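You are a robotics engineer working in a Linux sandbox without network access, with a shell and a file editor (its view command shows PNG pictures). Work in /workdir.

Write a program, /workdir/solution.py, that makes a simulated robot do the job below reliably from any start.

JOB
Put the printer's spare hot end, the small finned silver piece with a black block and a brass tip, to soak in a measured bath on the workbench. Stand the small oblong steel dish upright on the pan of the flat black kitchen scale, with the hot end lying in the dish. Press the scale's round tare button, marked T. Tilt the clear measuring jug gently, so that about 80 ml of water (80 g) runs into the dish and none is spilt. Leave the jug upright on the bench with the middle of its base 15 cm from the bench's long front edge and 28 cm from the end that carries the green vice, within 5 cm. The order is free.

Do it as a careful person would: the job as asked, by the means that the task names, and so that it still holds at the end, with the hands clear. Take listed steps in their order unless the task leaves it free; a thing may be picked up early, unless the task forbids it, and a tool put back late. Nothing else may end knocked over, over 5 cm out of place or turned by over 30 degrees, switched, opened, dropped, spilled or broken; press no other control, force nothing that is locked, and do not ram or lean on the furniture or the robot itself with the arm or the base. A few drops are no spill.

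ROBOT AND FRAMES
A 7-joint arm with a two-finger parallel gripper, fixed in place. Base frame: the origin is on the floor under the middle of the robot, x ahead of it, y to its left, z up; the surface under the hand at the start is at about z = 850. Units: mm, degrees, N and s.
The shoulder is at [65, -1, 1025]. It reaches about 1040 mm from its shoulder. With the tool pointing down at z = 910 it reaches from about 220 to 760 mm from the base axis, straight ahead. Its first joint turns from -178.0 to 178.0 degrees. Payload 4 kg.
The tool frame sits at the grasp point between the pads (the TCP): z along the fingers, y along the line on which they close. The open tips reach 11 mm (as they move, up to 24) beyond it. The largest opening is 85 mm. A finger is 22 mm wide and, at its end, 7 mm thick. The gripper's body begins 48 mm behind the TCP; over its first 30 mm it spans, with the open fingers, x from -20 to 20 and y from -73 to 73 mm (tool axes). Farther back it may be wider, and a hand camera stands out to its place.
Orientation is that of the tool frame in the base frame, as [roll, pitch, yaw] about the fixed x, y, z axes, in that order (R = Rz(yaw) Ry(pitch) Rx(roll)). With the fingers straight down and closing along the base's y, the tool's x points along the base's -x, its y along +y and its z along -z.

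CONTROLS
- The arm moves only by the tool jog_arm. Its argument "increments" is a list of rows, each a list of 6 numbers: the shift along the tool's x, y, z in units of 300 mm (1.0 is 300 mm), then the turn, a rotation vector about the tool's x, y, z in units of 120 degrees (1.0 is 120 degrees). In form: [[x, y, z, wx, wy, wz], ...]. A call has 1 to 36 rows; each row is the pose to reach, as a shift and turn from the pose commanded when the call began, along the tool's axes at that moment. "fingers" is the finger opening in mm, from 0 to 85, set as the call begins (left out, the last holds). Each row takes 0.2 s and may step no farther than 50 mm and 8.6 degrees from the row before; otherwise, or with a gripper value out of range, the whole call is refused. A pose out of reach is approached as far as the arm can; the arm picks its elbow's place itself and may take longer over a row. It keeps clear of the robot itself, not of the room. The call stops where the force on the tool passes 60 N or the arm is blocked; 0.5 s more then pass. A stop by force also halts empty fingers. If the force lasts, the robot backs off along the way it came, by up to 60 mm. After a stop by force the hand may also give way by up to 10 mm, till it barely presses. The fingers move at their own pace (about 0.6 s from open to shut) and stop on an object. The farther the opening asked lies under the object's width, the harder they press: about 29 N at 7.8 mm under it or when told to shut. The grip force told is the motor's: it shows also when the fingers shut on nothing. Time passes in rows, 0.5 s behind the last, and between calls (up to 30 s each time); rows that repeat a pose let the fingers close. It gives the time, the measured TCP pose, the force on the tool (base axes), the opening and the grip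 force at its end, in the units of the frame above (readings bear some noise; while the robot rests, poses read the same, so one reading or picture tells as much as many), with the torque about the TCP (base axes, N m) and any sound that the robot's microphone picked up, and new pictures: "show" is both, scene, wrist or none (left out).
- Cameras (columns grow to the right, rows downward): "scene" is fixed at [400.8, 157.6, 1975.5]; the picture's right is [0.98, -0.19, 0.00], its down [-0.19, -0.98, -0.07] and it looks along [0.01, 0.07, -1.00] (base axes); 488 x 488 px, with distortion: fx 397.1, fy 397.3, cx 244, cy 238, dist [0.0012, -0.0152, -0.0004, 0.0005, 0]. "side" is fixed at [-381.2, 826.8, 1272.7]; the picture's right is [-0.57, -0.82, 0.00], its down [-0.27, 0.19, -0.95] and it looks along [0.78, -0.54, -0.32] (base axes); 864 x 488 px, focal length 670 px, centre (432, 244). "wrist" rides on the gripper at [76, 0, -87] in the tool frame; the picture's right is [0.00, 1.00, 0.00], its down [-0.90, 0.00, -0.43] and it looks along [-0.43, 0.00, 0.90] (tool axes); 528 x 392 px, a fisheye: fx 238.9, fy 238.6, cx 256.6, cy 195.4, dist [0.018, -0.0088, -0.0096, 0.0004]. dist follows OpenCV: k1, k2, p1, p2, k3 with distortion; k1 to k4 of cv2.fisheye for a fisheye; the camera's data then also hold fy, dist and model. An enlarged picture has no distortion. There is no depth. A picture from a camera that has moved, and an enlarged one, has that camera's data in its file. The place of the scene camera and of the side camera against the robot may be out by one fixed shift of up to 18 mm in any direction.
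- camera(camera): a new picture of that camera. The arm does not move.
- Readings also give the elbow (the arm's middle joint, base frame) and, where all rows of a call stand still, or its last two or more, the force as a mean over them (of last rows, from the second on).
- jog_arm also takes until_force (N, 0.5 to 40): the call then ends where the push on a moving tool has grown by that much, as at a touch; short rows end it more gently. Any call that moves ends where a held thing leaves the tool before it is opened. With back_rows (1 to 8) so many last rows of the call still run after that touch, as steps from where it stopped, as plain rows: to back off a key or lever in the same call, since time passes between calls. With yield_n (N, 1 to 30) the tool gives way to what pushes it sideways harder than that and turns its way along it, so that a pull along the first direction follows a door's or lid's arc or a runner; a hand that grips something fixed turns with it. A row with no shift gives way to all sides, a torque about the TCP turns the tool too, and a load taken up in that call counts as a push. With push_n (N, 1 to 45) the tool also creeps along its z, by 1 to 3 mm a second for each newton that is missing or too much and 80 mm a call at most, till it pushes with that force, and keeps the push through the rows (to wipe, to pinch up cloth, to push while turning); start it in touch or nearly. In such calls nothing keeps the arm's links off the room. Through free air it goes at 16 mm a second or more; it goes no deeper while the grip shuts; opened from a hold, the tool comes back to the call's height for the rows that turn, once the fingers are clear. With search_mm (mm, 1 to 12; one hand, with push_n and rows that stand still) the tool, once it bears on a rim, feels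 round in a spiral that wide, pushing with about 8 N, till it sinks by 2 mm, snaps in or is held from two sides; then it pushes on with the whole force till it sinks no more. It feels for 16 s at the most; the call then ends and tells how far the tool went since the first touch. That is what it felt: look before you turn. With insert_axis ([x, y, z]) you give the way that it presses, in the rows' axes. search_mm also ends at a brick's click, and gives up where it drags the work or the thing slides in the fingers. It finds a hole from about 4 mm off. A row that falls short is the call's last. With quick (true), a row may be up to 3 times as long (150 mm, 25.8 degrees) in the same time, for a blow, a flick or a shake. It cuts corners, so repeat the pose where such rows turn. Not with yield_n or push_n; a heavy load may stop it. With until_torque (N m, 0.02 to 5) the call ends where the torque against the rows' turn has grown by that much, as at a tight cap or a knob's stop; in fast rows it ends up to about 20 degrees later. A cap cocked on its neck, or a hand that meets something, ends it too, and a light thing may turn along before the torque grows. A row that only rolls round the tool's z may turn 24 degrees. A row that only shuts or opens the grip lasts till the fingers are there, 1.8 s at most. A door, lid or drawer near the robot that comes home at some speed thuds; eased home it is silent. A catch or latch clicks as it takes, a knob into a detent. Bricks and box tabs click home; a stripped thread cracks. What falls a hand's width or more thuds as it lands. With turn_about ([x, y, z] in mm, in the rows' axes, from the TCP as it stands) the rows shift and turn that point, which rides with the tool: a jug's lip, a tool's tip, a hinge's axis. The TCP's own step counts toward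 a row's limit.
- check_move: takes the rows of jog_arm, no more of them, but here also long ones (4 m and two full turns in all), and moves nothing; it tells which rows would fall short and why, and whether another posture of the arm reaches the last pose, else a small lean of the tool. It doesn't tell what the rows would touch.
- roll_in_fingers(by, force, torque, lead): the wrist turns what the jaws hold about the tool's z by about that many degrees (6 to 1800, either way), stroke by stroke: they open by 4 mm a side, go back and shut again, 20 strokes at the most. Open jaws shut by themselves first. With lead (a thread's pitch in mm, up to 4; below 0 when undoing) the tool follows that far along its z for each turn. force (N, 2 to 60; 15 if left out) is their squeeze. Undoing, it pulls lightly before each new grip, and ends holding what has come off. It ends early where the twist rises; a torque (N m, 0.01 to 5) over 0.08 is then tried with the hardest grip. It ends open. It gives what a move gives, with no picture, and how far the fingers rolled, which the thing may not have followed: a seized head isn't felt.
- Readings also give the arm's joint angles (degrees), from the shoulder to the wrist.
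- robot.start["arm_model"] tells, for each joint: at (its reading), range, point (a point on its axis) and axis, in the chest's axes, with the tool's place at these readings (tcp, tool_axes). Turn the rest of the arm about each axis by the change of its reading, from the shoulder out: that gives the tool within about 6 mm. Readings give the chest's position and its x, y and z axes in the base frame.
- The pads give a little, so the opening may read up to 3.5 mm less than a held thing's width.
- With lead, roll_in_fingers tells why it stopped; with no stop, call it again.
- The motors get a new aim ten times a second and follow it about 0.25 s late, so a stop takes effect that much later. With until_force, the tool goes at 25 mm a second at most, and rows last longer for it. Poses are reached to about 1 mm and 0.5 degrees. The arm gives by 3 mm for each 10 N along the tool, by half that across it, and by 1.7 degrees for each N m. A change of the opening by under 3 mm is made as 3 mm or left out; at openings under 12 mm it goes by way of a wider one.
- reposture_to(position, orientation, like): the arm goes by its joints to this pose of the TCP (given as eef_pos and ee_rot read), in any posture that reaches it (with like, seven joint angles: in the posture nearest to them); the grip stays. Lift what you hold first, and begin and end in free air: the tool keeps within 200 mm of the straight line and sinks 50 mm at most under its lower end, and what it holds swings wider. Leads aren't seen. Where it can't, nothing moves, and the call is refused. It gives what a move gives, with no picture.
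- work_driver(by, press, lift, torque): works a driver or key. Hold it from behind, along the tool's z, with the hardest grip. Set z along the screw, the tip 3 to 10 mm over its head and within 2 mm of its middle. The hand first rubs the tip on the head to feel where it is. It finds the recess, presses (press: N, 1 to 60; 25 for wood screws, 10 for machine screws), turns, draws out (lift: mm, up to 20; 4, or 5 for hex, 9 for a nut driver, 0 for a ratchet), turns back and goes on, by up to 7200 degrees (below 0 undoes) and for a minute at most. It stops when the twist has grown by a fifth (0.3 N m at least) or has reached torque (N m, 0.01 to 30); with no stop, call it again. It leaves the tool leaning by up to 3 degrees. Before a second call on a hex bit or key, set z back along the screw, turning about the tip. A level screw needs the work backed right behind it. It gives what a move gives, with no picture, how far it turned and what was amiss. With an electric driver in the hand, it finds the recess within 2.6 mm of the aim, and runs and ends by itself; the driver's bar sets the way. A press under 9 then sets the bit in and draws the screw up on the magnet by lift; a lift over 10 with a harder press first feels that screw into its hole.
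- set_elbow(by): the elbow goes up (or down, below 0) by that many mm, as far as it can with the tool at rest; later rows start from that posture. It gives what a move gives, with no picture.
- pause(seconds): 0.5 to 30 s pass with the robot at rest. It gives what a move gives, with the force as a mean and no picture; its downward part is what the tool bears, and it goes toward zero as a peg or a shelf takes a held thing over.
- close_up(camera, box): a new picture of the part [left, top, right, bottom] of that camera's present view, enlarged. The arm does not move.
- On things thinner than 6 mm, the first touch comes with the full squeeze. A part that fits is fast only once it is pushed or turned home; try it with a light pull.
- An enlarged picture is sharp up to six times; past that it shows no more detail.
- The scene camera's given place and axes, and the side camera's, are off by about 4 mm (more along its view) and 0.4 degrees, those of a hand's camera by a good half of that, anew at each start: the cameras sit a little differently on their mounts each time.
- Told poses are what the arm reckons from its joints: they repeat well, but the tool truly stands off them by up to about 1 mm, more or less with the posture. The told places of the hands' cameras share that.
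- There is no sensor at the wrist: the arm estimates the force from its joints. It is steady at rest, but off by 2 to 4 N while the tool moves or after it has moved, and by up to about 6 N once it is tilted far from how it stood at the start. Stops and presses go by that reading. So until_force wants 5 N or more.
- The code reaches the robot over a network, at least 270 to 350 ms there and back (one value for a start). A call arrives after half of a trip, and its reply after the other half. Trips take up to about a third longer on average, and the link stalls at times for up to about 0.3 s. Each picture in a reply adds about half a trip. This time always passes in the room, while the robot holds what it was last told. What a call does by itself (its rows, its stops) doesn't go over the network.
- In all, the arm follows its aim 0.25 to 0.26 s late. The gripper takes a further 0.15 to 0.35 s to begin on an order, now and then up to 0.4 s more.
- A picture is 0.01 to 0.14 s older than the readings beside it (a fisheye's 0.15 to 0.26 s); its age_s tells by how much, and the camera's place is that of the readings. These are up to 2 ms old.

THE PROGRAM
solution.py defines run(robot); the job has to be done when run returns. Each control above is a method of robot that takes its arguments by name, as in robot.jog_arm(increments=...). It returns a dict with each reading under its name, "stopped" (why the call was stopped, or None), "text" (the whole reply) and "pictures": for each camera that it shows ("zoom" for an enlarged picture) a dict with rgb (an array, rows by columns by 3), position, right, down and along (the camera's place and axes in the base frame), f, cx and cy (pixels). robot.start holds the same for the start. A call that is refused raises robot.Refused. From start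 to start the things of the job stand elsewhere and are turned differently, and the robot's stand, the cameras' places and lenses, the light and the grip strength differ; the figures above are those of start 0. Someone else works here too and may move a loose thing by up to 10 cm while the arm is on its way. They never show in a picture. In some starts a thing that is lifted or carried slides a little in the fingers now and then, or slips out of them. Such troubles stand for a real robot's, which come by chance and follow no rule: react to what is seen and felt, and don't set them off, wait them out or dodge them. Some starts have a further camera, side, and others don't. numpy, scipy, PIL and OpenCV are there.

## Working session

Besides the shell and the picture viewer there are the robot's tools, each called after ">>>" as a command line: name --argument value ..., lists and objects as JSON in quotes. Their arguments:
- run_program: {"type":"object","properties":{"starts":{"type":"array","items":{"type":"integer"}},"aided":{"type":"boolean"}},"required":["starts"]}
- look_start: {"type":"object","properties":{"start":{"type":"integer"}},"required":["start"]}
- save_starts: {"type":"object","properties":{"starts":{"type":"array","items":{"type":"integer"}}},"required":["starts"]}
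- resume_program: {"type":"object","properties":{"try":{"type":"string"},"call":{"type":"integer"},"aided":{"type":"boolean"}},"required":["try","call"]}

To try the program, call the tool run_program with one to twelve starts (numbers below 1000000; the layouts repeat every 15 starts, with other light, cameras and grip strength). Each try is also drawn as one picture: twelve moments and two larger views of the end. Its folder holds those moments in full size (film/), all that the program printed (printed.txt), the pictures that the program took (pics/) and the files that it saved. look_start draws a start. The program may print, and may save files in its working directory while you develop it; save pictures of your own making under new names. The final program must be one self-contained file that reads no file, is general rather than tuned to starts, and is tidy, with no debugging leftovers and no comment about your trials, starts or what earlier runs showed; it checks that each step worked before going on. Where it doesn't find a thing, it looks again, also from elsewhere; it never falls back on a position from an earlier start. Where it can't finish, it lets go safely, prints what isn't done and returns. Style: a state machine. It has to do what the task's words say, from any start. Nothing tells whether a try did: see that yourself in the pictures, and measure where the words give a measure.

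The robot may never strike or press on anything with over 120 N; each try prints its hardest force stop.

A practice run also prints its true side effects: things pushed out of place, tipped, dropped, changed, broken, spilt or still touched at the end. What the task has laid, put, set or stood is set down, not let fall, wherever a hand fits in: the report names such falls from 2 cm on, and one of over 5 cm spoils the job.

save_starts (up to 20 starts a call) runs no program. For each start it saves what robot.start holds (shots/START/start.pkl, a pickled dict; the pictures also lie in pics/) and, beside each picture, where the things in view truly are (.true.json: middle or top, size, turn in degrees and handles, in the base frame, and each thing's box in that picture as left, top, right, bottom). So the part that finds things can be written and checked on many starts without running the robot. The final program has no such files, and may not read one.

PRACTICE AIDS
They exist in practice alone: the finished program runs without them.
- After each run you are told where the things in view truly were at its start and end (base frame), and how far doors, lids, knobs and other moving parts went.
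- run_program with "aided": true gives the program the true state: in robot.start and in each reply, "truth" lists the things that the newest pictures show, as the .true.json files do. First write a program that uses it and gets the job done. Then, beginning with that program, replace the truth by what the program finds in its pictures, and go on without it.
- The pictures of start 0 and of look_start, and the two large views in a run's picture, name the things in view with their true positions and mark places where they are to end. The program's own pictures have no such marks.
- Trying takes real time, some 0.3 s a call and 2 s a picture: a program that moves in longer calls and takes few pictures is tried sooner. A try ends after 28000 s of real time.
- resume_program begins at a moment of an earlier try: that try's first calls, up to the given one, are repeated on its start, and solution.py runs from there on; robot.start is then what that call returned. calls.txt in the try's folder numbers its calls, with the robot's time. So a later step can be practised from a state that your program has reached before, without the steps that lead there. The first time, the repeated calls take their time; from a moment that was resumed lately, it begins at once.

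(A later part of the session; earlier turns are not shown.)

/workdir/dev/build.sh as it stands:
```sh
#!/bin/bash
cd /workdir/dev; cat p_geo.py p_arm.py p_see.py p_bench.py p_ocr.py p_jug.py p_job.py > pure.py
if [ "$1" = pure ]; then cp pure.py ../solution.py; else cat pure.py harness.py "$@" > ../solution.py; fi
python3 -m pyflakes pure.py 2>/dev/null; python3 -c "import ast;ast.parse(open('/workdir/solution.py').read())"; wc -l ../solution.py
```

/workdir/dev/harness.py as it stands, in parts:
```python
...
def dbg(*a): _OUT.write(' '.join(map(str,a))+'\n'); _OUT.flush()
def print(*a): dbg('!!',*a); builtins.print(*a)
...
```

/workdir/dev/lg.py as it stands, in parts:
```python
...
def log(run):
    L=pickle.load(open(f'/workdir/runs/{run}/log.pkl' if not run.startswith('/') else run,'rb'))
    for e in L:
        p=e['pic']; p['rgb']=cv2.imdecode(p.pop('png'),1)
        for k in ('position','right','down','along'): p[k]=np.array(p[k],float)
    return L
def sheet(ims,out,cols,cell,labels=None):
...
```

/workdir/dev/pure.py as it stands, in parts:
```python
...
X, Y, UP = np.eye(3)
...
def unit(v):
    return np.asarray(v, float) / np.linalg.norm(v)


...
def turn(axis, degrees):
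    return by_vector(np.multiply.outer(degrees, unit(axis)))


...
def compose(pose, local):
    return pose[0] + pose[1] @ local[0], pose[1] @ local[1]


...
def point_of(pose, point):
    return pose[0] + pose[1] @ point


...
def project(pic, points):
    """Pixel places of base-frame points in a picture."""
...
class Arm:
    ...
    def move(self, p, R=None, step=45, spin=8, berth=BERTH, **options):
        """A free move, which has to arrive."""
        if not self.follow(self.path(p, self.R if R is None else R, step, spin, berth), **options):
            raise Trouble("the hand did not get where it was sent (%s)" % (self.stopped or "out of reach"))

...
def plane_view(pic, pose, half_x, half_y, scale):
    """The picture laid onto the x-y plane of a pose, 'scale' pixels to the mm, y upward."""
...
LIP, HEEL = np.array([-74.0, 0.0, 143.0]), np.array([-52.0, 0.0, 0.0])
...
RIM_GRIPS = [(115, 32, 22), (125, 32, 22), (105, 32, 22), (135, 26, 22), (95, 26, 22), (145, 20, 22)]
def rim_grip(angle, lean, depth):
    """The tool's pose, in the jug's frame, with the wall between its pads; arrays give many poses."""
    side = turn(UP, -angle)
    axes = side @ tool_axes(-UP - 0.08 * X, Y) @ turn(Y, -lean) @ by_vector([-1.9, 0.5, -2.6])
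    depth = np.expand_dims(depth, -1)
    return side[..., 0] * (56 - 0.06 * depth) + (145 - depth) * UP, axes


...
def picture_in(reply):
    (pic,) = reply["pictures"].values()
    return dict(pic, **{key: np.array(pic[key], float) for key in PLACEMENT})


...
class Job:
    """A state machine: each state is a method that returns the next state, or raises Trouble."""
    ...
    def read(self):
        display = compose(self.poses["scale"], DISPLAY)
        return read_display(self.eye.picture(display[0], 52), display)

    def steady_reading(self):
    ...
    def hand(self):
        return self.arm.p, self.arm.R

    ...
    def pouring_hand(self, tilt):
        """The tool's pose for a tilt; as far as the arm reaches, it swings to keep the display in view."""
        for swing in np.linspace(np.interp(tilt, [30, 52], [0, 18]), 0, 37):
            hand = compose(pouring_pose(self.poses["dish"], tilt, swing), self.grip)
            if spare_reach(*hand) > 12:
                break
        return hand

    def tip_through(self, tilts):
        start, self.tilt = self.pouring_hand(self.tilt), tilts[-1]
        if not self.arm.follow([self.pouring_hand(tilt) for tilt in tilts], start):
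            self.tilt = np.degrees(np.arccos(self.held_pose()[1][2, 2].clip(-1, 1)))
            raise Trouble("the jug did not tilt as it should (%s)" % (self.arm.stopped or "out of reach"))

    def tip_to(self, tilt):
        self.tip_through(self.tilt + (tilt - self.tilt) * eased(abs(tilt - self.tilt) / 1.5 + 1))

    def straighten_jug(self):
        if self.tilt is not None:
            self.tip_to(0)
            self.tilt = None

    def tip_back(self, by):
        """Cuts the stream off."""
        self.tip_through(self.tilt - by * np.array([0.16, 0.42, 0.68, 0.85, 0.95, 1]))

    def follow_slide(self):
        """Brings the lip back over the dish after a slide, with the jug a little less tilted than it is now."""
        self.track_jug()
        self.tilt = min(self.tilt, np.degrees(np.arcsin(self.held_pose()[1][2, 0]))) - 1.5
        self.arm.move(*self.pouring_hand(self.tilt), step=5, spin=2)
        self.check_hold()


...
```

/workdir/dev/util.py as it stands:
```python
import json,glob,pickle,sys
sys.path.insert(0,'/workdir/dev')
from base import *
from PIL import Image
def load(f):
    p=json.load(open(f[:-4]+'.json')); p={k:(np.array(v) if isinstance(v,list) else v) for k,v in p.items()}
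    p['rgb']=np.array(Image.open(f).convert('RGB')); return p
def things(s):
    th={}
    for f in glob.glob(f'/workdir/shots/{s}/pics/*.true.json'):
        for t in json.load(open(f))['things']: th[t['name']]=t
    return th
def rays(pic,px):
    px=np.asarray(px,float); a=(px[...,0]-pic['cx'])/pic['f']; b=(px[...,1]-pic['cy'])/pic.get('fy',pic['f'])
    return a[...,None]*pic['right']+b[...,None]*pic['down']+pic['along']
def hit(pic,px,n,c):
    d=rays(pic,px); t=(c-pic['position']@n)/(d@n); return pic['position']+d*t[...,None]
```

View /workdir/dev/m0.png

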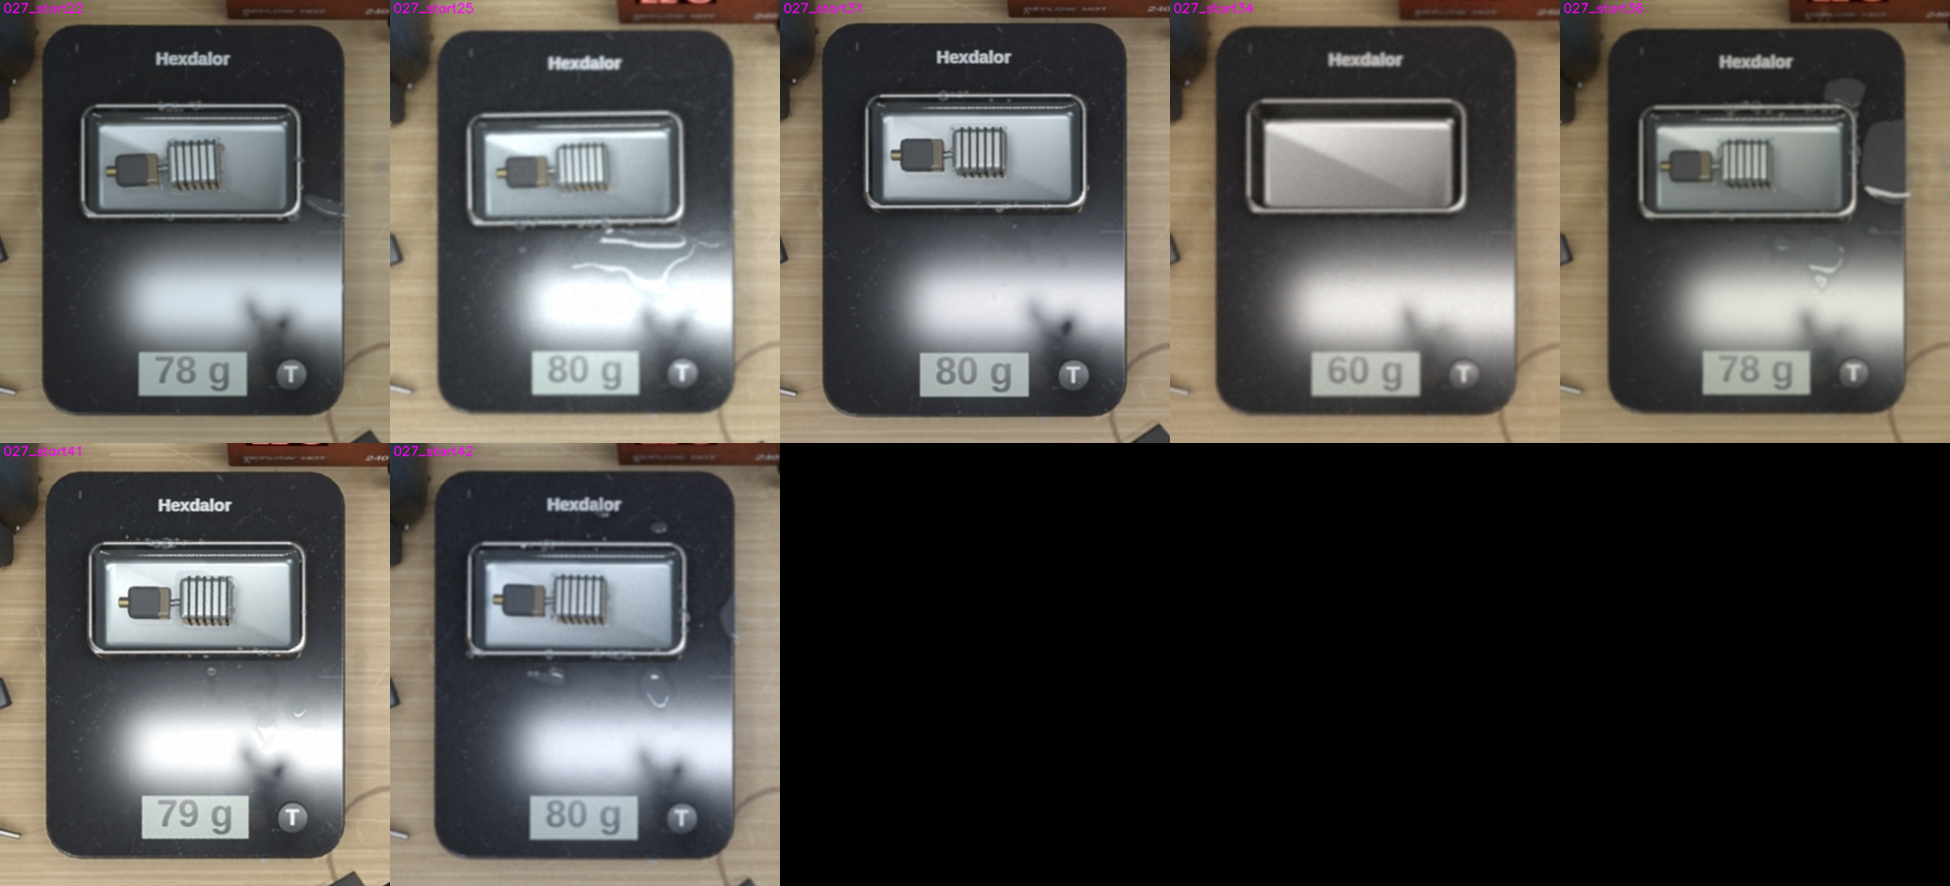

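```bash
cd /workdir/dev; for r in 035_start54 035_start57 035_start58 035_start64 035_start63 035_start66 029_start47 029_start49 027_start36; do echo -n "$r "; f=$(ls ../runs/$r/pics/*side*.json 2>/dev/null | head -1); [ -n "$f" ] && python3 -c "
import json;d=json.load(open('$f'));print(d['position'],d['along'])" || echo none; done; ls ../runs/035_start57/pics | head; ls ../shots 2>/dev/null; grep -E "== pour|read #.. [1-9] tilt" ../runs/035_start5[47]/out.txt ../runs/035_start64/out.txt | cut -c1-120
```

```text
035_start54 [482.1, -707.6, 1200.3] [-0.0143, 0.9812, -0.1923]
035_start57 [560.6, -600.2, 1262.7] [-0.1738, 0.9429, -0.2841]
035_start58 [-321.1, 905.8, 1268.0] [0.7044, -0.6305, -0.326]
035_start64 [314.7, -637.5, 1336.6] [0.1687, 0.9203, -0.3531]
035_start63 [1075.5, -737.1, 1418.7] [-0.5239, 0.7865, -0.3271]
035_start66 [-336.7, 893.4, 1250.8] [0.7624, -0.5728, -0.301]
029_start47 [-315.0, 767.2, 1368.7] [0.7907, -0.4434, -0.4221]
029_start49 [324.9, -635.6, 1345.0] [0.1591, 0.9226, -0.3513]
027_start36 [-359.9, 851.8, 1283.0] [0.7827, -0.5265, -0.332]
000_scene.json
000_scene.png
000_side.json
000_side.png
000_wrist.json
000_wrist.png
001_wrist.json
001_wrist.png
002_scene.json
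002_scene.png
0
1
10
11
12
13
14
15
16
17
18
19
2
3
4
5
6
7
8
9
../runs/035_start54/out.txt:== pour t=264 cpu=40 [ 299.   534.2 1029.1] gap 6.1 q [  64.   31.  -10.   70.   14.   69. -
../runs/035_start54/out.txt:    read #61 6 tilt 38.7 t 298.6 gap 5.5
../runs/035_start54/out.txt:== pour t=323 cpu=41 [271.9 553.2 996.3] gap 6.1 q [  81.   44.   -1.   56.   24.   85. -159
../runs/035_start57/out.txt:== pour t=268 cpu=37 [ 231.7  605.6 1021.4] gap 7.9 q [  80.   34.    8.   66.   -2.   64. -
../runs/035_start57/out.txt:    read #58 3 tilt 36.4 t 296.9 gap 7.6
../runs/035_start57/out.txt:    read #59 7 tilt 36.9 t 298.6 gap 7.6
../runs/035_start57/out.txt:== pour t=323 cpu=39 [207.5 621.1 992.8] gap 7.6 q [  91.   46.   15.   50.    7.   80. -149
../runs/035_start64/out.txt:== pour t=252 cpu=37 [ 329.4  563.3 1023. ] gap 7.6 q [  64.   33.    0.   67.   -0.   64. -
../runs/035_start64/out.txt:    read #59 5 tilt 37.4 t 283.5 gap 7.6
../runs/035_start64/out.txt:    read #60 9 tilt 37.8 t 285.2 gap 7.6
../runs/035_start64/out.txt:== pour t=307 cpu=39 [304.9 579.8 994.6] gap 7.6 q [  79.   42.    9.   56.   11.   76. -143
```

>>> save_starts --starts '[54,57,58,64,63,66]'

```text
shots/54: start.pkl, pics/000_scene.true.json, pics/000_wrist.true.json, pics/000_side.true.json
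shots/57: start.pkl, pics/000_scene.true.json, pics/000_wrist.true.json, pics/000_side.true.json
shots/58: start.pkl, pics/000_scene.true.json, pics/000_wrist.true.json, pics/000_side.true.json
shots/64: start.pkl, pics/000_scene.true.json, pics/000_wrist.true.json, pics/000_side.true.json
shots/63: start.pkl, pics/000_scene.true.json, pics/000_wrist.true.json, pics/000_side.true.json
shots/66: start.pkl, pics/000_scene.true.json, pics/000_wrist.true.json, pics/000_side.true.json
```

```bash
cd /workdir/dev; cat > mkstate.py <<'E'
# usage: mkstate.py run  -> writes st_<run>.py with the Job state at the first pour, prints the call number
from lg import *
import re
r=sys.argv[1]; L=log(r); T=open('../runs/%s/out.txt'%r).read(); i=T.index('== pour'); pre=T[:i]
rim,shift,gap=eval(re.findall(r'track_jug (\(.*\))',pre)[-1].replace('array','np.array'))
m=re.search(r'read #(\d+) \S+ tilt (\S+) t (\S+)',T[i:]); e=L[int(m[1])]; t=float(re.search(r't=(\d+)',T[i:])[1])
calls=[l.split() for l in open('../runs/%s/calls.txt'%r)]; c=[int(c[0]) for c in calls if float(c[1])<=float(m[3])+0.01][-1]
goal=re.search(r'goal \[(.*)\]',T)[1].split()
open('st_%s.py'%r,'w').write('\nST=%r\n'%dict(poses={k:(v[0].tolist(),v[1].tolist()) for k,v in e['poses'].items()},tint=list(map(float,e['tint'])),rim=rim.tolist(),shift=shift.tolist(),gap=gap,tilt=float(m[2]),goal=list(map(float,goal))))
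print(r,'call',c,calls[c-1])
E
for r in 035_start58 035_start57 035_start64 035_start54 035_start53 035_start63; do python3 mkstate.py $r; done
cat > e_st.py <<'E'

def restore(robot):
    j=Job(robot); _J[0]=j; j.poses={k:(np.array(a),np.array(b)) for k,(a,b) in ST['poses'].items()}; j.eye.tint=np.array(ST['tint'])
    j.rim=np.array(ST['rim']); j.first_rim=RIM_GRIPS[0]; j.rim_shift=np.array(ST['shift']); j.rim_gap=ST['gap']; j.grip=rim_grip(*j.rim); j.held='jug'; j.tilt=ST['tilt']
    j.jug_place=np.array(ST['goal']); j.inward=unit([1,1,0]); j.front=j.jug_place@j.inward-150; j.laid=j.pressed=True
    for k in('dish','hot end','tare'): j.done[k]=True
    return j
def zoom(j,cam,place,half):
    pic=j.lens[cam]; c=project(pic,place).astype(int)
    return picture_in(j.robot.close_up(camera=cam,box=[int(c[0]-half),int(c[1]-half),int(c[0]+half),int(c[1]+half)]))
E
cat > e25.py <<'E'

def run(robot):
  try:
    j=restore(robot); j.lens={c:picture_in(robot.camera(camera=c)) for c in('side','scene')}; d=j.poses['dish']
    j.tip_to(33)
    for k in range(16):
        j.tip_to(j.tilt+0.45); zoom(j,'side',point_of(d,[25,0,55]),75)
        if k%3==2: j.read()
    j.tip_back(9.5); zoom(j,'side',point_of(d,[25,0,55]),75); j.read()
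  finally: pickle.dump(_LOG,open('log.pkl','wb'))
E
./build.sh st_035_start58.py e_st.py e25.py
```

```text
035_start58 call 240 ['240', '507.4', 's', 'jog_arm']
035_start57 call 119 ['119', '267.5', 's', 'jog_arm']
035_start64 call 115 ['115', '252.3', 's', 'jog_arm']
035_start54 call 121 ['121', '263.7', 's', 'jog_arm']
035_start53 call 123 ['123', '275.4', 's', 'jog_arm']
035_start63 call 115 ['115', '257.6', 's', 'jog_arm']
1313 ../solution.py
```

>>> resume_program --try "035_start58" --call 240 --aided true

```text
start 58: the program ran to its end; ended at 546 s after 44 calls; force stops 0; side effects: water jug is still touched; picture: runs/038_start58/film.png
truly, at the start (base frame, mm): spare hot end middle [562.0, 232.0, 861.0], turned -105.0 degrees; steel dish middle [466.0, 121.0, 864.0], turned 171.0 degrees; kitchen scale tare button middle [206.0, 529.0, 869.0], slid to -0.0 (shut 0.0, open 2.0); measuring jug middle [686.0, 191.0, 922.0], turned -45.0 degrees; workbench top [403.0, 347.0, 850.0], turned -135.0 degrees; kitchen scale pan top [241.0, 641.0, 868.0], turned -45.0 degrees; small bolt middle [261.0, 455.0, 854.0], turned -115.0 degrees; small bolt middle [273.0, 492.0, 854.0], turned -5.0 degrees; green circuit board middle [346.0, 467.0, 858.0], turned -135.0 degrees; red wire end middle [381.0, 347.0, 851.0], turned -75.0 degrees; blue wire end middle [315.0, 535.0, 851.0], turned -120.0 degrees; blue circuit board middle [399.0, 414.0, 858.0], turned -125.0 degrees; kitchen scale middle [228.0, 629.0, 859.0], turned -45.0 degrees; nail brush middle [452.0, 297.0, 867.0], turned -53.0 degrees; half printed block middle [385.0, 555.0, 858.0], turned -108.0 degrees
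truly, at the end (base frame, mm): spare hot end middle [251.0, 658.0, 883.0], turned -46.0 degrees; steel dish middle [256.0, 650.0, 882.0], turned -46.0 degrees; kitchen scale tare button middle [206.0, 529.0, 869.0], slid to -0.0 (shut 0.0, open 2.0); measuring jug middle [338.0, 575.0, 978.0], turned -47.0 degrees; workbench top [403.0, 347.0, 850.0], turned -135.0 degrees; kitchen scale pan top [241.0, 641.0, 868.0], turned -45.0 degrees; kitchen scale middle [228.0, 629.0, 859.0], turned -45.0 degrees; blue wire end middle [315.0, 535.0, 851.0], turned -120.0 degrees; small bolt middle [273.0, 492.0, 854.0], turned -5.0 degrees; hot plate dial middle [388.0, 623.0, 880.0], turned to 0.0 degrees (shut 0.0, open 220.0); small bolt middle [261.0, 455.0, 854.0], turned -115.0 degrees; half printed block middle [385.0, 555.0, 858.0], turned -108.0 degrees; green circuit board middle [346.0, 467.0, 858.0], turned -135.0 degrees; paste dabber middle [132.0, 702.0, 875.0], turned -115.0 degrees; solder paste tin middle [440.0, 550.0, 858.0], turned -45.0 degrees; black wire end middle [317.0, 411.0, 851.0], turned -35.0 degrees
truly, parts that move: kitchen scale tare button slides from 0 (shut) to 2 (open) mm: -0 at the start, -0 to 1.4 on the way, -0 at the end; dryer dial turns from 0 (shut) to 270 (open) degrees: 0 at the start, 0 to 0 on the way, 0 at the end; hot plate dial turns from 0 (shut) to 220 (open) degrees: 0 at the start, 0 to 0 on the way, 0 at the end; soldering dial turns from 0 (shut) to 220 (open) degrees: 0 at the start, 0 to 0 on the way, 0 at the end; bath dial turns from 0 (shut) to 120 (open) degrees: 0 at the start, 0 to 0 on the way, 0 at the end; sprung charger contact slides from 0 (shut) to 5 (open) mm: -0 at the start, -0 to -0 on the way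, -0 at the end
```

```bash
cd /workdir/dev; grep read ../runs/038_start58/out.txt; python3 -c "
from lg import *
L=[e for e in log('038_start58') if e['cam']=='zoom' and 'read' not in e['tag']]
sheet([e['pic']['rgb'] for e in L[3::1][:12]],'m0.png',4,480,[e['tag'] for e in L[3:]])"
```

```text
    read #6 0 tilt 34.4 t 517.0 gap 6.1
    read #10 0 tilt 35.7 t 522.9 gap 6.1
    read #14 0 tilt 37.1 t 528.7 gap 6.1
    read #18 0 tilt 38.4 t 534.5 gap 6.1
    read #22 12 tilt 39.8 t 540.1 gap 6.1
    read #25 20 tilt 30.7 t 545.2 gap 6.1
```

View /workdir/dev/m0.png

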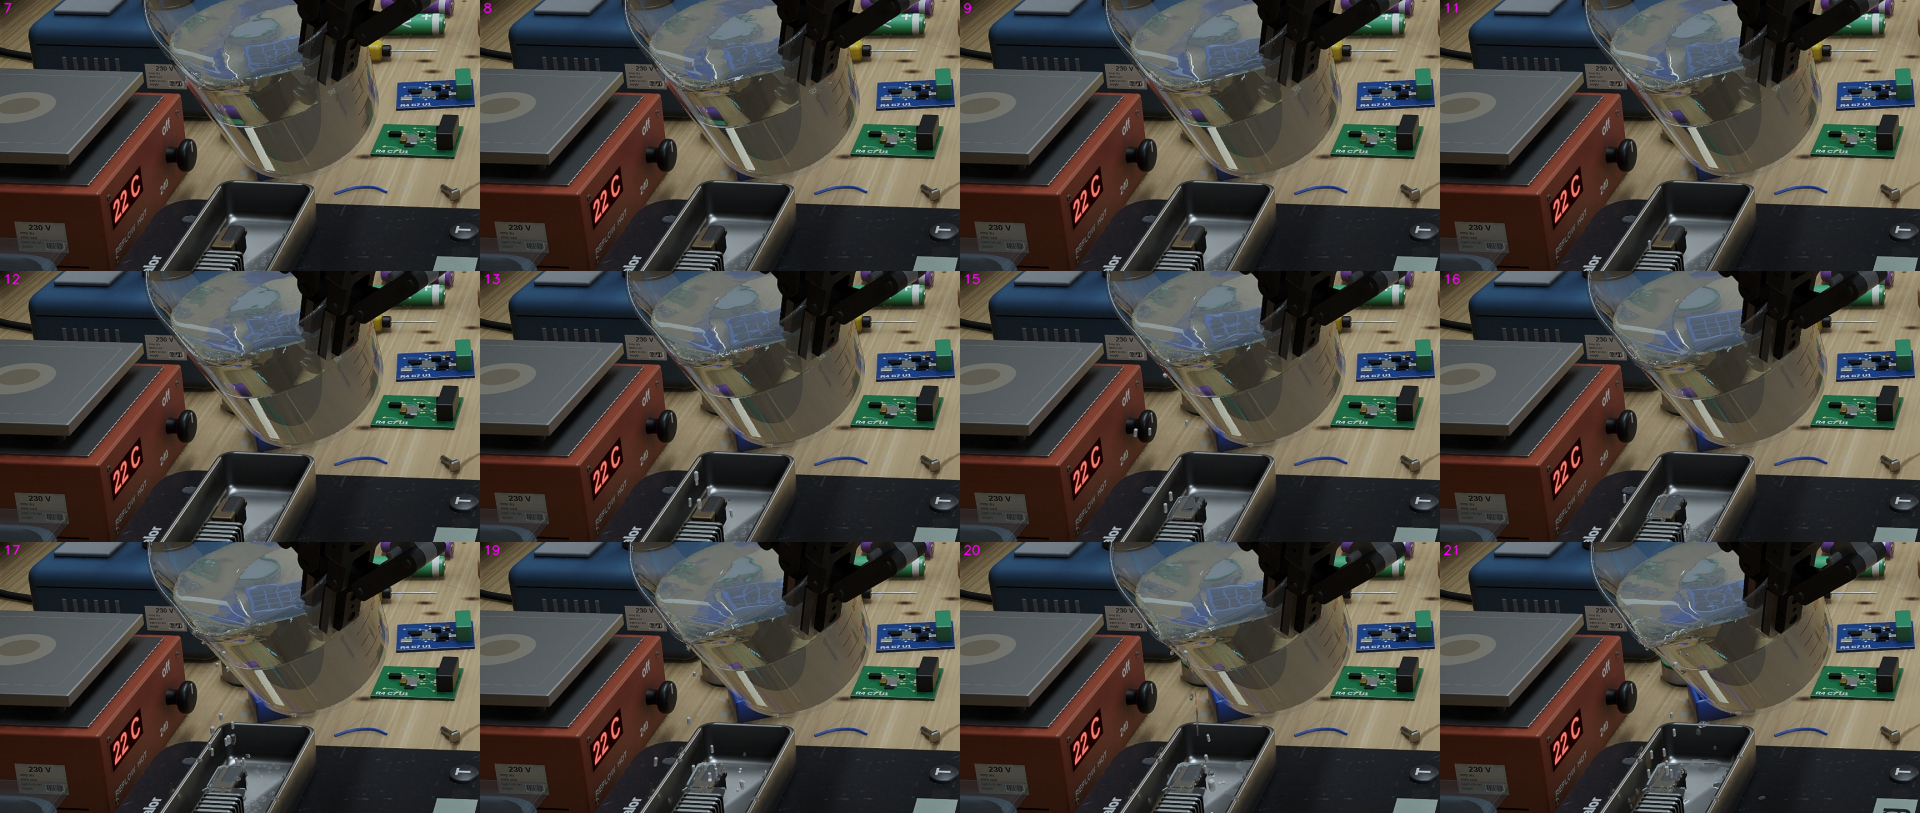

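```bash
cd /workdir/dev; python3 -c "
from lg import *
L=[e for e in log('038_start58') if e['cam']=='zoom' and 'read' not in e['tag']]
print(L[0]['pic']['rgb'].shape)
S=L[-6:]
sheet([e['pic']['rgb'][:,200:650] for e in S],'m0.png',3,640,[e['tag'] for e in S])"
```

```text
(488, 864, 3)
```

View /workdir/dev/m0.png

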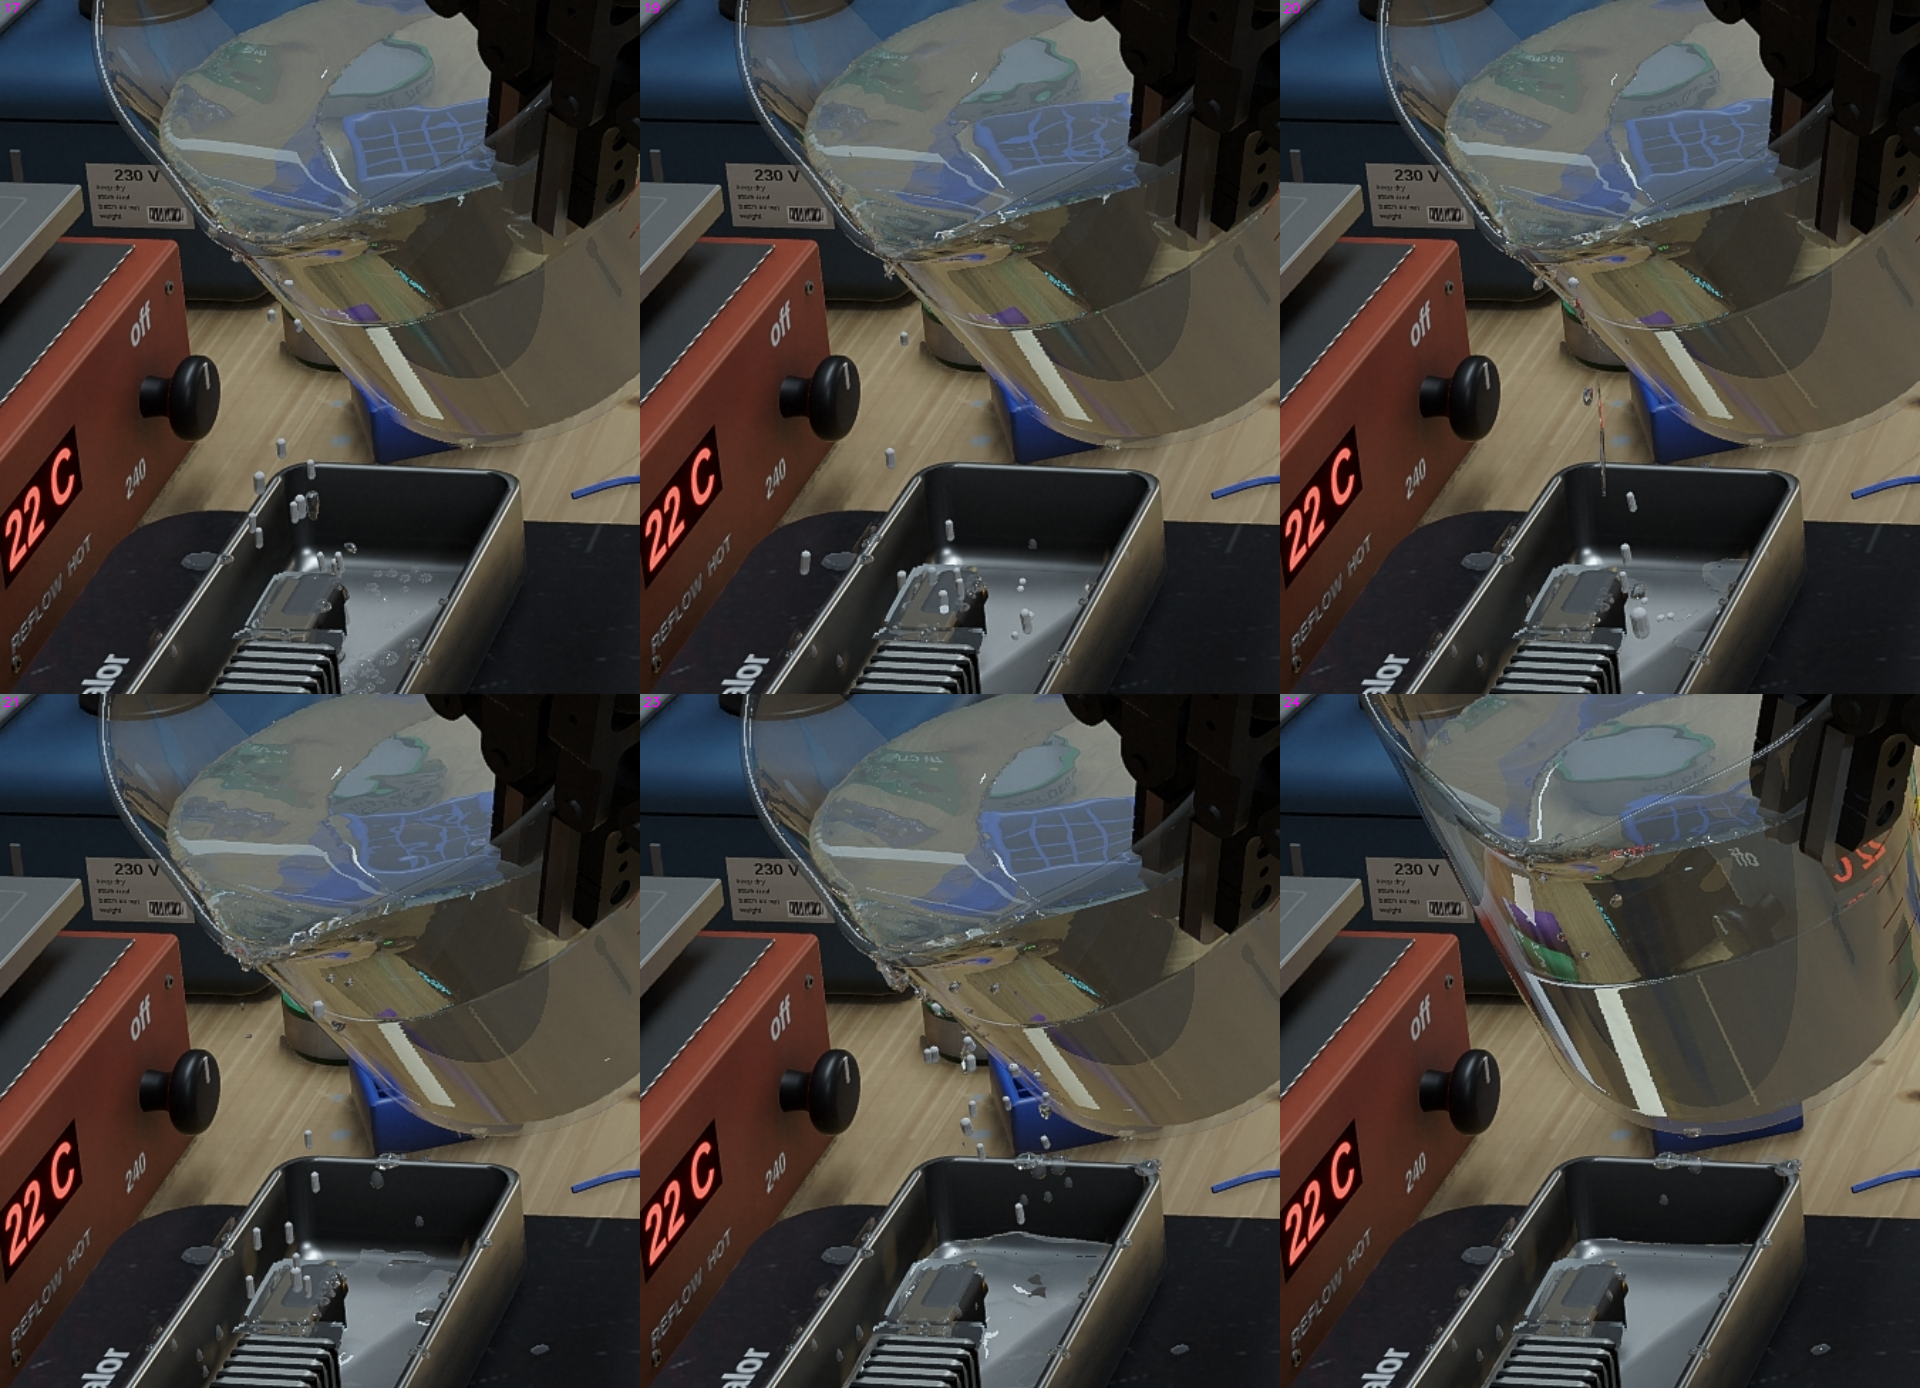

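```bash
cd /workdir/dev; cat >> e_st.py <<'E'
def aftermath(j):
    j.straighten_jug(); p,R=j.hand(); s=j.poses['scale']
    j.arm.move(p+s[1]@[130,-170,0],step=25,berth=250); zoom(j,'scene',point_of(s,[30,0,18]),40); _LOG[-1]['tag']+=' AFTER'
def trace(j,note=''):
    r=picture_in(j.robot.camera(camera='wrist')); t=_T['measuring jug']; dbg('TRUE',note,t['centre'],t['yaw'],t['tilt'],t['handles'],t['foot_top_z'])
def mkpose(lx,ly=0,gap=12):
    def pouring_pose(dish,tilt,swing):
        axes = turn(UP, -swing) @ turn(Y, -tilt)
        forward, _, height = axes @ (LIP - HEEL)
        x=max(lx, np.interp(tilt,[20,33],[90+forward,lx]) if tilt>20 else 90+forward)
        heel=x-forward; a=np.radians(tilt+3)
        z=max(12+np.interp(tilt, [22, 35, 65, 90], [18, 0, 0, 45]), 28+gap/np.sin(a)-(heel-57.5)/np.tan(a))
        return compose(dish, ([x,ly,z+height] - axes @ LIP, axes))
    return pouring_pose
E
cat > e26.py <<'E'

def run(robot):
  global pouring_pose
  try:
    j=restore(robot); j.lens={c:picture_in(robot.camera(camera=c)) for c in('scene',)}
    pouring_pose=mkpose(-32,0,15); j.arm.move(*j.pouring_hand(j.tilt),step=5,spin=2); j.tip_to(30); j.follow_slide(); j.tip_to(32)
    s=j.pour
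    while s.__name__=='pour': s=s()
    trace(j); aftermath(j)
  finally: pickle.dump(_LOG,open('log.pkl','wb'))
E
cat > t26.py <<'E'
from lg import *
import glob
exec(open('pure.py').read())
ims=[];lab=[]
for d in sum([sorted(glob.glob('/workdir/runs/'+a+'*')) for a in sys.argv[1:]],[]):
    r=d.split('/')[-1]; L=log(r); e=[e for e in L if 'AFTER' in e['tag']]
    if not e:
        k=[i for i,e in enumerate(L) if 'set_jug' in e['tag']]
        if not k: continue
        e=[e for e in L[k[-1]:] if e['tag'].endswith('look_for')]
    if not e: continue
    e=e[0]; s=e['poses']['scale']; v=plane_view(e['pic'],(point_of(s,[20,10,18]),s[1]),115,115,2.2); ims.append(255*(v/255.)**0.7); lab.append(r)
sheet(ims,'m0.png',min(4,len(ims)),480,lab)
E
./build.sh st_035_start57.py e_st.py e26.py
```

```text
1327 ../solution.py
```

>>> resume_program --try "035_start57" --call 119 --aided true

```text
start 57: the program ran to its end; ended at 348 s after 70 calls; force stops 0; side effects: water jug is still touched; picture: runs/039_start57/film.png
truly, at the start (base frame, mm): spare hot end middle [525.0, 282.0, 861.0], turned -100.0 degrees; steel dish middle [373.0, 263.0, 864.0], turned -50.0 degrees; kitchen scale tare button middle [171.0, 564.0, 869.0], slid to -0.0 (shut 0.0, open 2.0); measuring jug middle [650.0, 226.0, 922.0], turned -45.0 degrees; workbench top [368.0, 382.0, 850.0], turned -135.0 degrees; kitchen scale pan top [206.0, 677.0, 868.0], turned -45.0 degrees; nail brush middle [417.0, 332.0, 867.0], turned -53.0 degrees; purple battery cell middle [514.0, 362.0, 859.0], turned -142.0 degrees; green battery cell middle [479.0, 397.0, 859.0], turned -130.0 degrees; blue circuit board middle [364.0, 449.0, 858.0], turned -125.0 degrees; small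 bolt middle [550.0, 187.0, 854.0], turned 65.0 degrees; solder wire dispenser middle [458.0, 454.0, 858.0], turned -132.0 degrees; cordless soldering iron middle [509.0, 594.0, 1029.0], turned -135.0 degrees; green circuit board middle [311.0, 502.0, 858.0], turned -135.0 degrees; soldering dial middle [485.0, 533.0, 886.0], turned to 0.0 degrees (shut 0.0, open 220.0); small bolt middle [226.0, 490.0, 854.0], turned -115.0 degrees
truly, at the end (base frame, mm): spare hot end middle [211.0, 690.0, 883.0], turned 135.0 degrees; steel dish middle [215.0, 686.0, 882.0], turned -45.0 degrees; kitchen scale tare button middle [171.0, 564.0, 869.0], slid to -0.0 (shut 0.0, open 2.0); measuring jug middle [300.0, 369.0, 968.0], turned -43.0 degrees; workbench top [368.0, 382.0, 850.0], turned -135.0 degrees; kitchen scale pan top [206.0, 677.0, 868.0], turned -45.0 degrees; red wire end middle [346.0, 383.0, 851.0], turned -75.0 degrees; blue circuit board middle [364.0, 449.0, 858.0], turned -125.0 degrees; green circuit board middle [311.0, 502.0, 858.0], turned -135.0 degrees; nail brush middle [417.0, 332.0, 867.0], turned -53.0 degrees; blue wire end middle [280.0, 570.0, 851.0], turned -120.0 degrees; green battery cell middle [479.0, 397.0, 859.0], turned -130.0 degrees; half printed block middle [350.0, 591.0, 858.0], turned -108.0 degrees; solder wire dispenser middle [458.0, 454.0, 858.0], turned -132.0 degrees; purple battery cell middle [514.0, 362.0, 859.0], turned -142.0 degrees; solder paste tin middle [404.0, 586.0, 858.0], turned -45.0 degrees
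truly, parts that move: kitchen scale tare button slides from 0 (shut) to 2 (open) mm: -0 at the start, -0 to 1.4 on the way, -0 at the end; soldering dial turns from 0 (shut) to 220 (open) degrees: 0 at the start, 0 to 0 on the way, 0 at the end; bath dial turns from 0 (shut) to 120 (open) degrees: 0 at the start, 0 to 0 on the way, 0 at the end; dryer dial turns from 0 (shut) to 270 (open) degrees: 0 at the start, 0 to 0 on the way, 0 at the end; hot plate dial turns from 0 (shut) to 220 (open) degrees: 0 at the start, 0 to 0 on the way, 0 at the end; sprung charger contact slides from 0 (shut) to 5 (open) mm: -0 at the start, -0 to -0 on the way, -0 at the end
```

```bash
cd /workdir/dev; cat > e27.py <<'E'

def run(robot):
  global pouring_pose
  try:
    j=restore(robot); j.lens={c:picture_in(robot.camera(camera=c)) for c in('scene',)}
    j.tip_to(30); j.follow_slide(); j.tip_to(32)
    g=0
    while g<1: j.tip_to(j.tilt+1); g=j.read()
    j.tip_through(j.tilt+np.array([.6,1.4,2.2,2.6])); g=j.read()
    while g<50: j.tip_through(j.tilt+np.array([.5,1,1.2])); g=j.read()
    j.tip_back(11); j.steady_reading()
    trace(j); aftermath(j)
  finally: pickle.dump(_LOG,open('log.pkl','wb'))
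E
./build.sh st_035_start57.py e_st.py e27.py
```

```text
1330 ../solution.py
```

>>> resume_program --try "035_start57" --call 119 --aided true

```text
start 57: the program ran to its end; ended at 308 s after 30 calls; force stops 0; side effects: water jug is still touched; picture: runs/040_start57/film.png
truly, at the start (base frame, mm): spare hot end middle [525.0, 282.0, 861.0], turned -100.0 degrees; steel dish middle [373.0, 263.0, 864.0], turned -50.0 degrees; kitchen scale tare button middle [171.0, 564.0, 869.0], slid to -0.0 (shut 0.0, open 2.0); measuring jug middle [650.0, 226.0, 922.0], turned -45.0 degrees; workbench top [368.0, 382.0, 850.0], turned -135.0 degrees; kitchen scale pan top [206.0, 677.0, 868.0], turned -45.0 degrees; nail brush middle [417.0, 332.0, 867.0], turned -53.0 degrees; purple battery cell middle [514.0, 362.0, 859.0], turned -142.0 degrees; green battery cell middle [479.0, 397.0, 859.0], turned -130.0 degrees; blue circuit board middle [364.0, 449.0, 858.0], turned -125.0 degrees; small bolt middle [550.0, 187.0, 854.0], turned 65.0 degrees; solder wire dispenser middle [458.0, 454.0, 858.0], turned -132.0 degrees; cordless soldering iron middle [509.0, 594.0, 1029.0], turned -135.0 degrees; green circuit board middle [311.0, 502.0, 858.0], turned -135.0 degrees; soldering dial middle [485.0, 533.0, 886.0], turned to 0.0 degrees (shut 0.0, open 220.0); small bolt middle [226.0, 490.0, 854.0], turned -115.0 degrees
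truly, at the end (base frame, mm): spare hot end middle [211.0, 690.0, 883.0], turned 135.0 degrees; steel dish middle [215.0, 686.0, 882.0], turned -45.0 degrees; kitchen scale tare button middle [171.0, 564.0, 869.0], slid to -0.0 (shut 0.0, open 2.0); measuring jug middle [298.0, 369.0, 971.0], turned -43.0 degrees; workbench top [368.0, 382.0, 850.0], turned -135.0 degrees; kitchen scale pan top [206.0, 677.0, 868.0], turned -45.0 degrees; red wire end middle [346.0, 383.0, 851.0], turned -75.0 degrees; blue circuit board middle [364.0, 449.0, 858.0], turned -125.0 degrees; green circuit board middle [311.0, 502.0, 858.0], turned -135.0 degrees; nail brush middle [417.0, 332.0, 867.0], turned -53.0 degrees; blue wire end middle [280.0, 570.0, 851.0], turned -120.0 degrees; green battery cell middle [479.0, 397.0, 859.0], turned -130.0 degrees; half printed block middle [350.0, 591.0, 858.0], turned -108.0 degrees; solder wire dispenser middle [458.0, 454.0, 858.0], turned -132.0 degrees; purple battery cell middle [514.0, 362.0, 859.0], turned -142.0 degrees; solder paste tin middle [404.0, 586.0, 858.0], turned -45.0 degrees
truly, parts that move: kitchen scale tare button slides from 0 (shut) to 2 (open) mm: -0 at the start, -0 to -0 on the way, -0 at the end; soldering dial turns from 0 (shut) to 220 (open) degrees: 0 at the start, 0 to 0 on the way, 0 at the end; hot plate dial turns from 0 (shut) to 220 (open) degrees: 0 at the start, 0 to 0 on the way, 0 at the end; dryer dial turns from 0 (shut) to 270 (open) degrees: 0 at the start, 0 to 0 on the way, 0 at the end
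```

```bash
cd /workdir/dev; for r in 039 040; do grep -E "read|track|TRUE" ../runs/${r}_*/out.txt | cut -c1-110 | awk '/read/{printf "%s@%s(%s) ",$3,$5,$7;next}{print}'; echo; done; python3 t26.py 035_start57 039 040
```

```text
    track_jug (array([115. ,  31. ,  22.5]), array([-1.,  0.,  4.]), 7.9)
0@32.0(278.1) 0@32.0(280.4) 0@33.0(283.0) 0@34.0(284.9) 2@35.0(286.8) 4@35.4(288.5) 9@35.9(290.2) 15@36.4(291.9) 21@36.8(293.6) 27@37.3(295.3) 34@37.7(296.9) 42@38.2(298.6) 46@38.4(300.4) 56@38.8(302.8) 61@38.8(304.5) 65@29.3(307.2) 65@29.3(309.5) 65@36.3(312.7) 65@36.3(315.0) 65@36.8(316.9) 65@37.3(318.8) 65@37.8(320.9) 66@38.3(322.8) 67@38.8(324.5) 69@39.2(326.2) 70@39.5(327.9) 73@39.8(329.6) 77@40.0(331.3) 79@30.5(333.8) 79@30.5(336.1) TRUE  [277.0, 630.0, 1006.0] -43.0 31 [[325.0, 586.0, 1053.0]] [899.0, 1113.0]

    track_jug (array([114.,  32.,  21.]), array([-1.,  0.,  4.]), 7.9)
0@33.0(276.8) 0@34.0(278.8) 0@35.0(280.7) 0@36.0(282.6) 6@37.0(284.5) 27@39.6(286.7) 45@40.8(288.6) 58@42.0(290.5) 79@31.0(293.0) 79@31.0(295.3) TRUE  [293.0, 614.0, 981.0] -43.0 31 [[340.0, 569.0, 1028.0]] [874.0, 1088.0]
```

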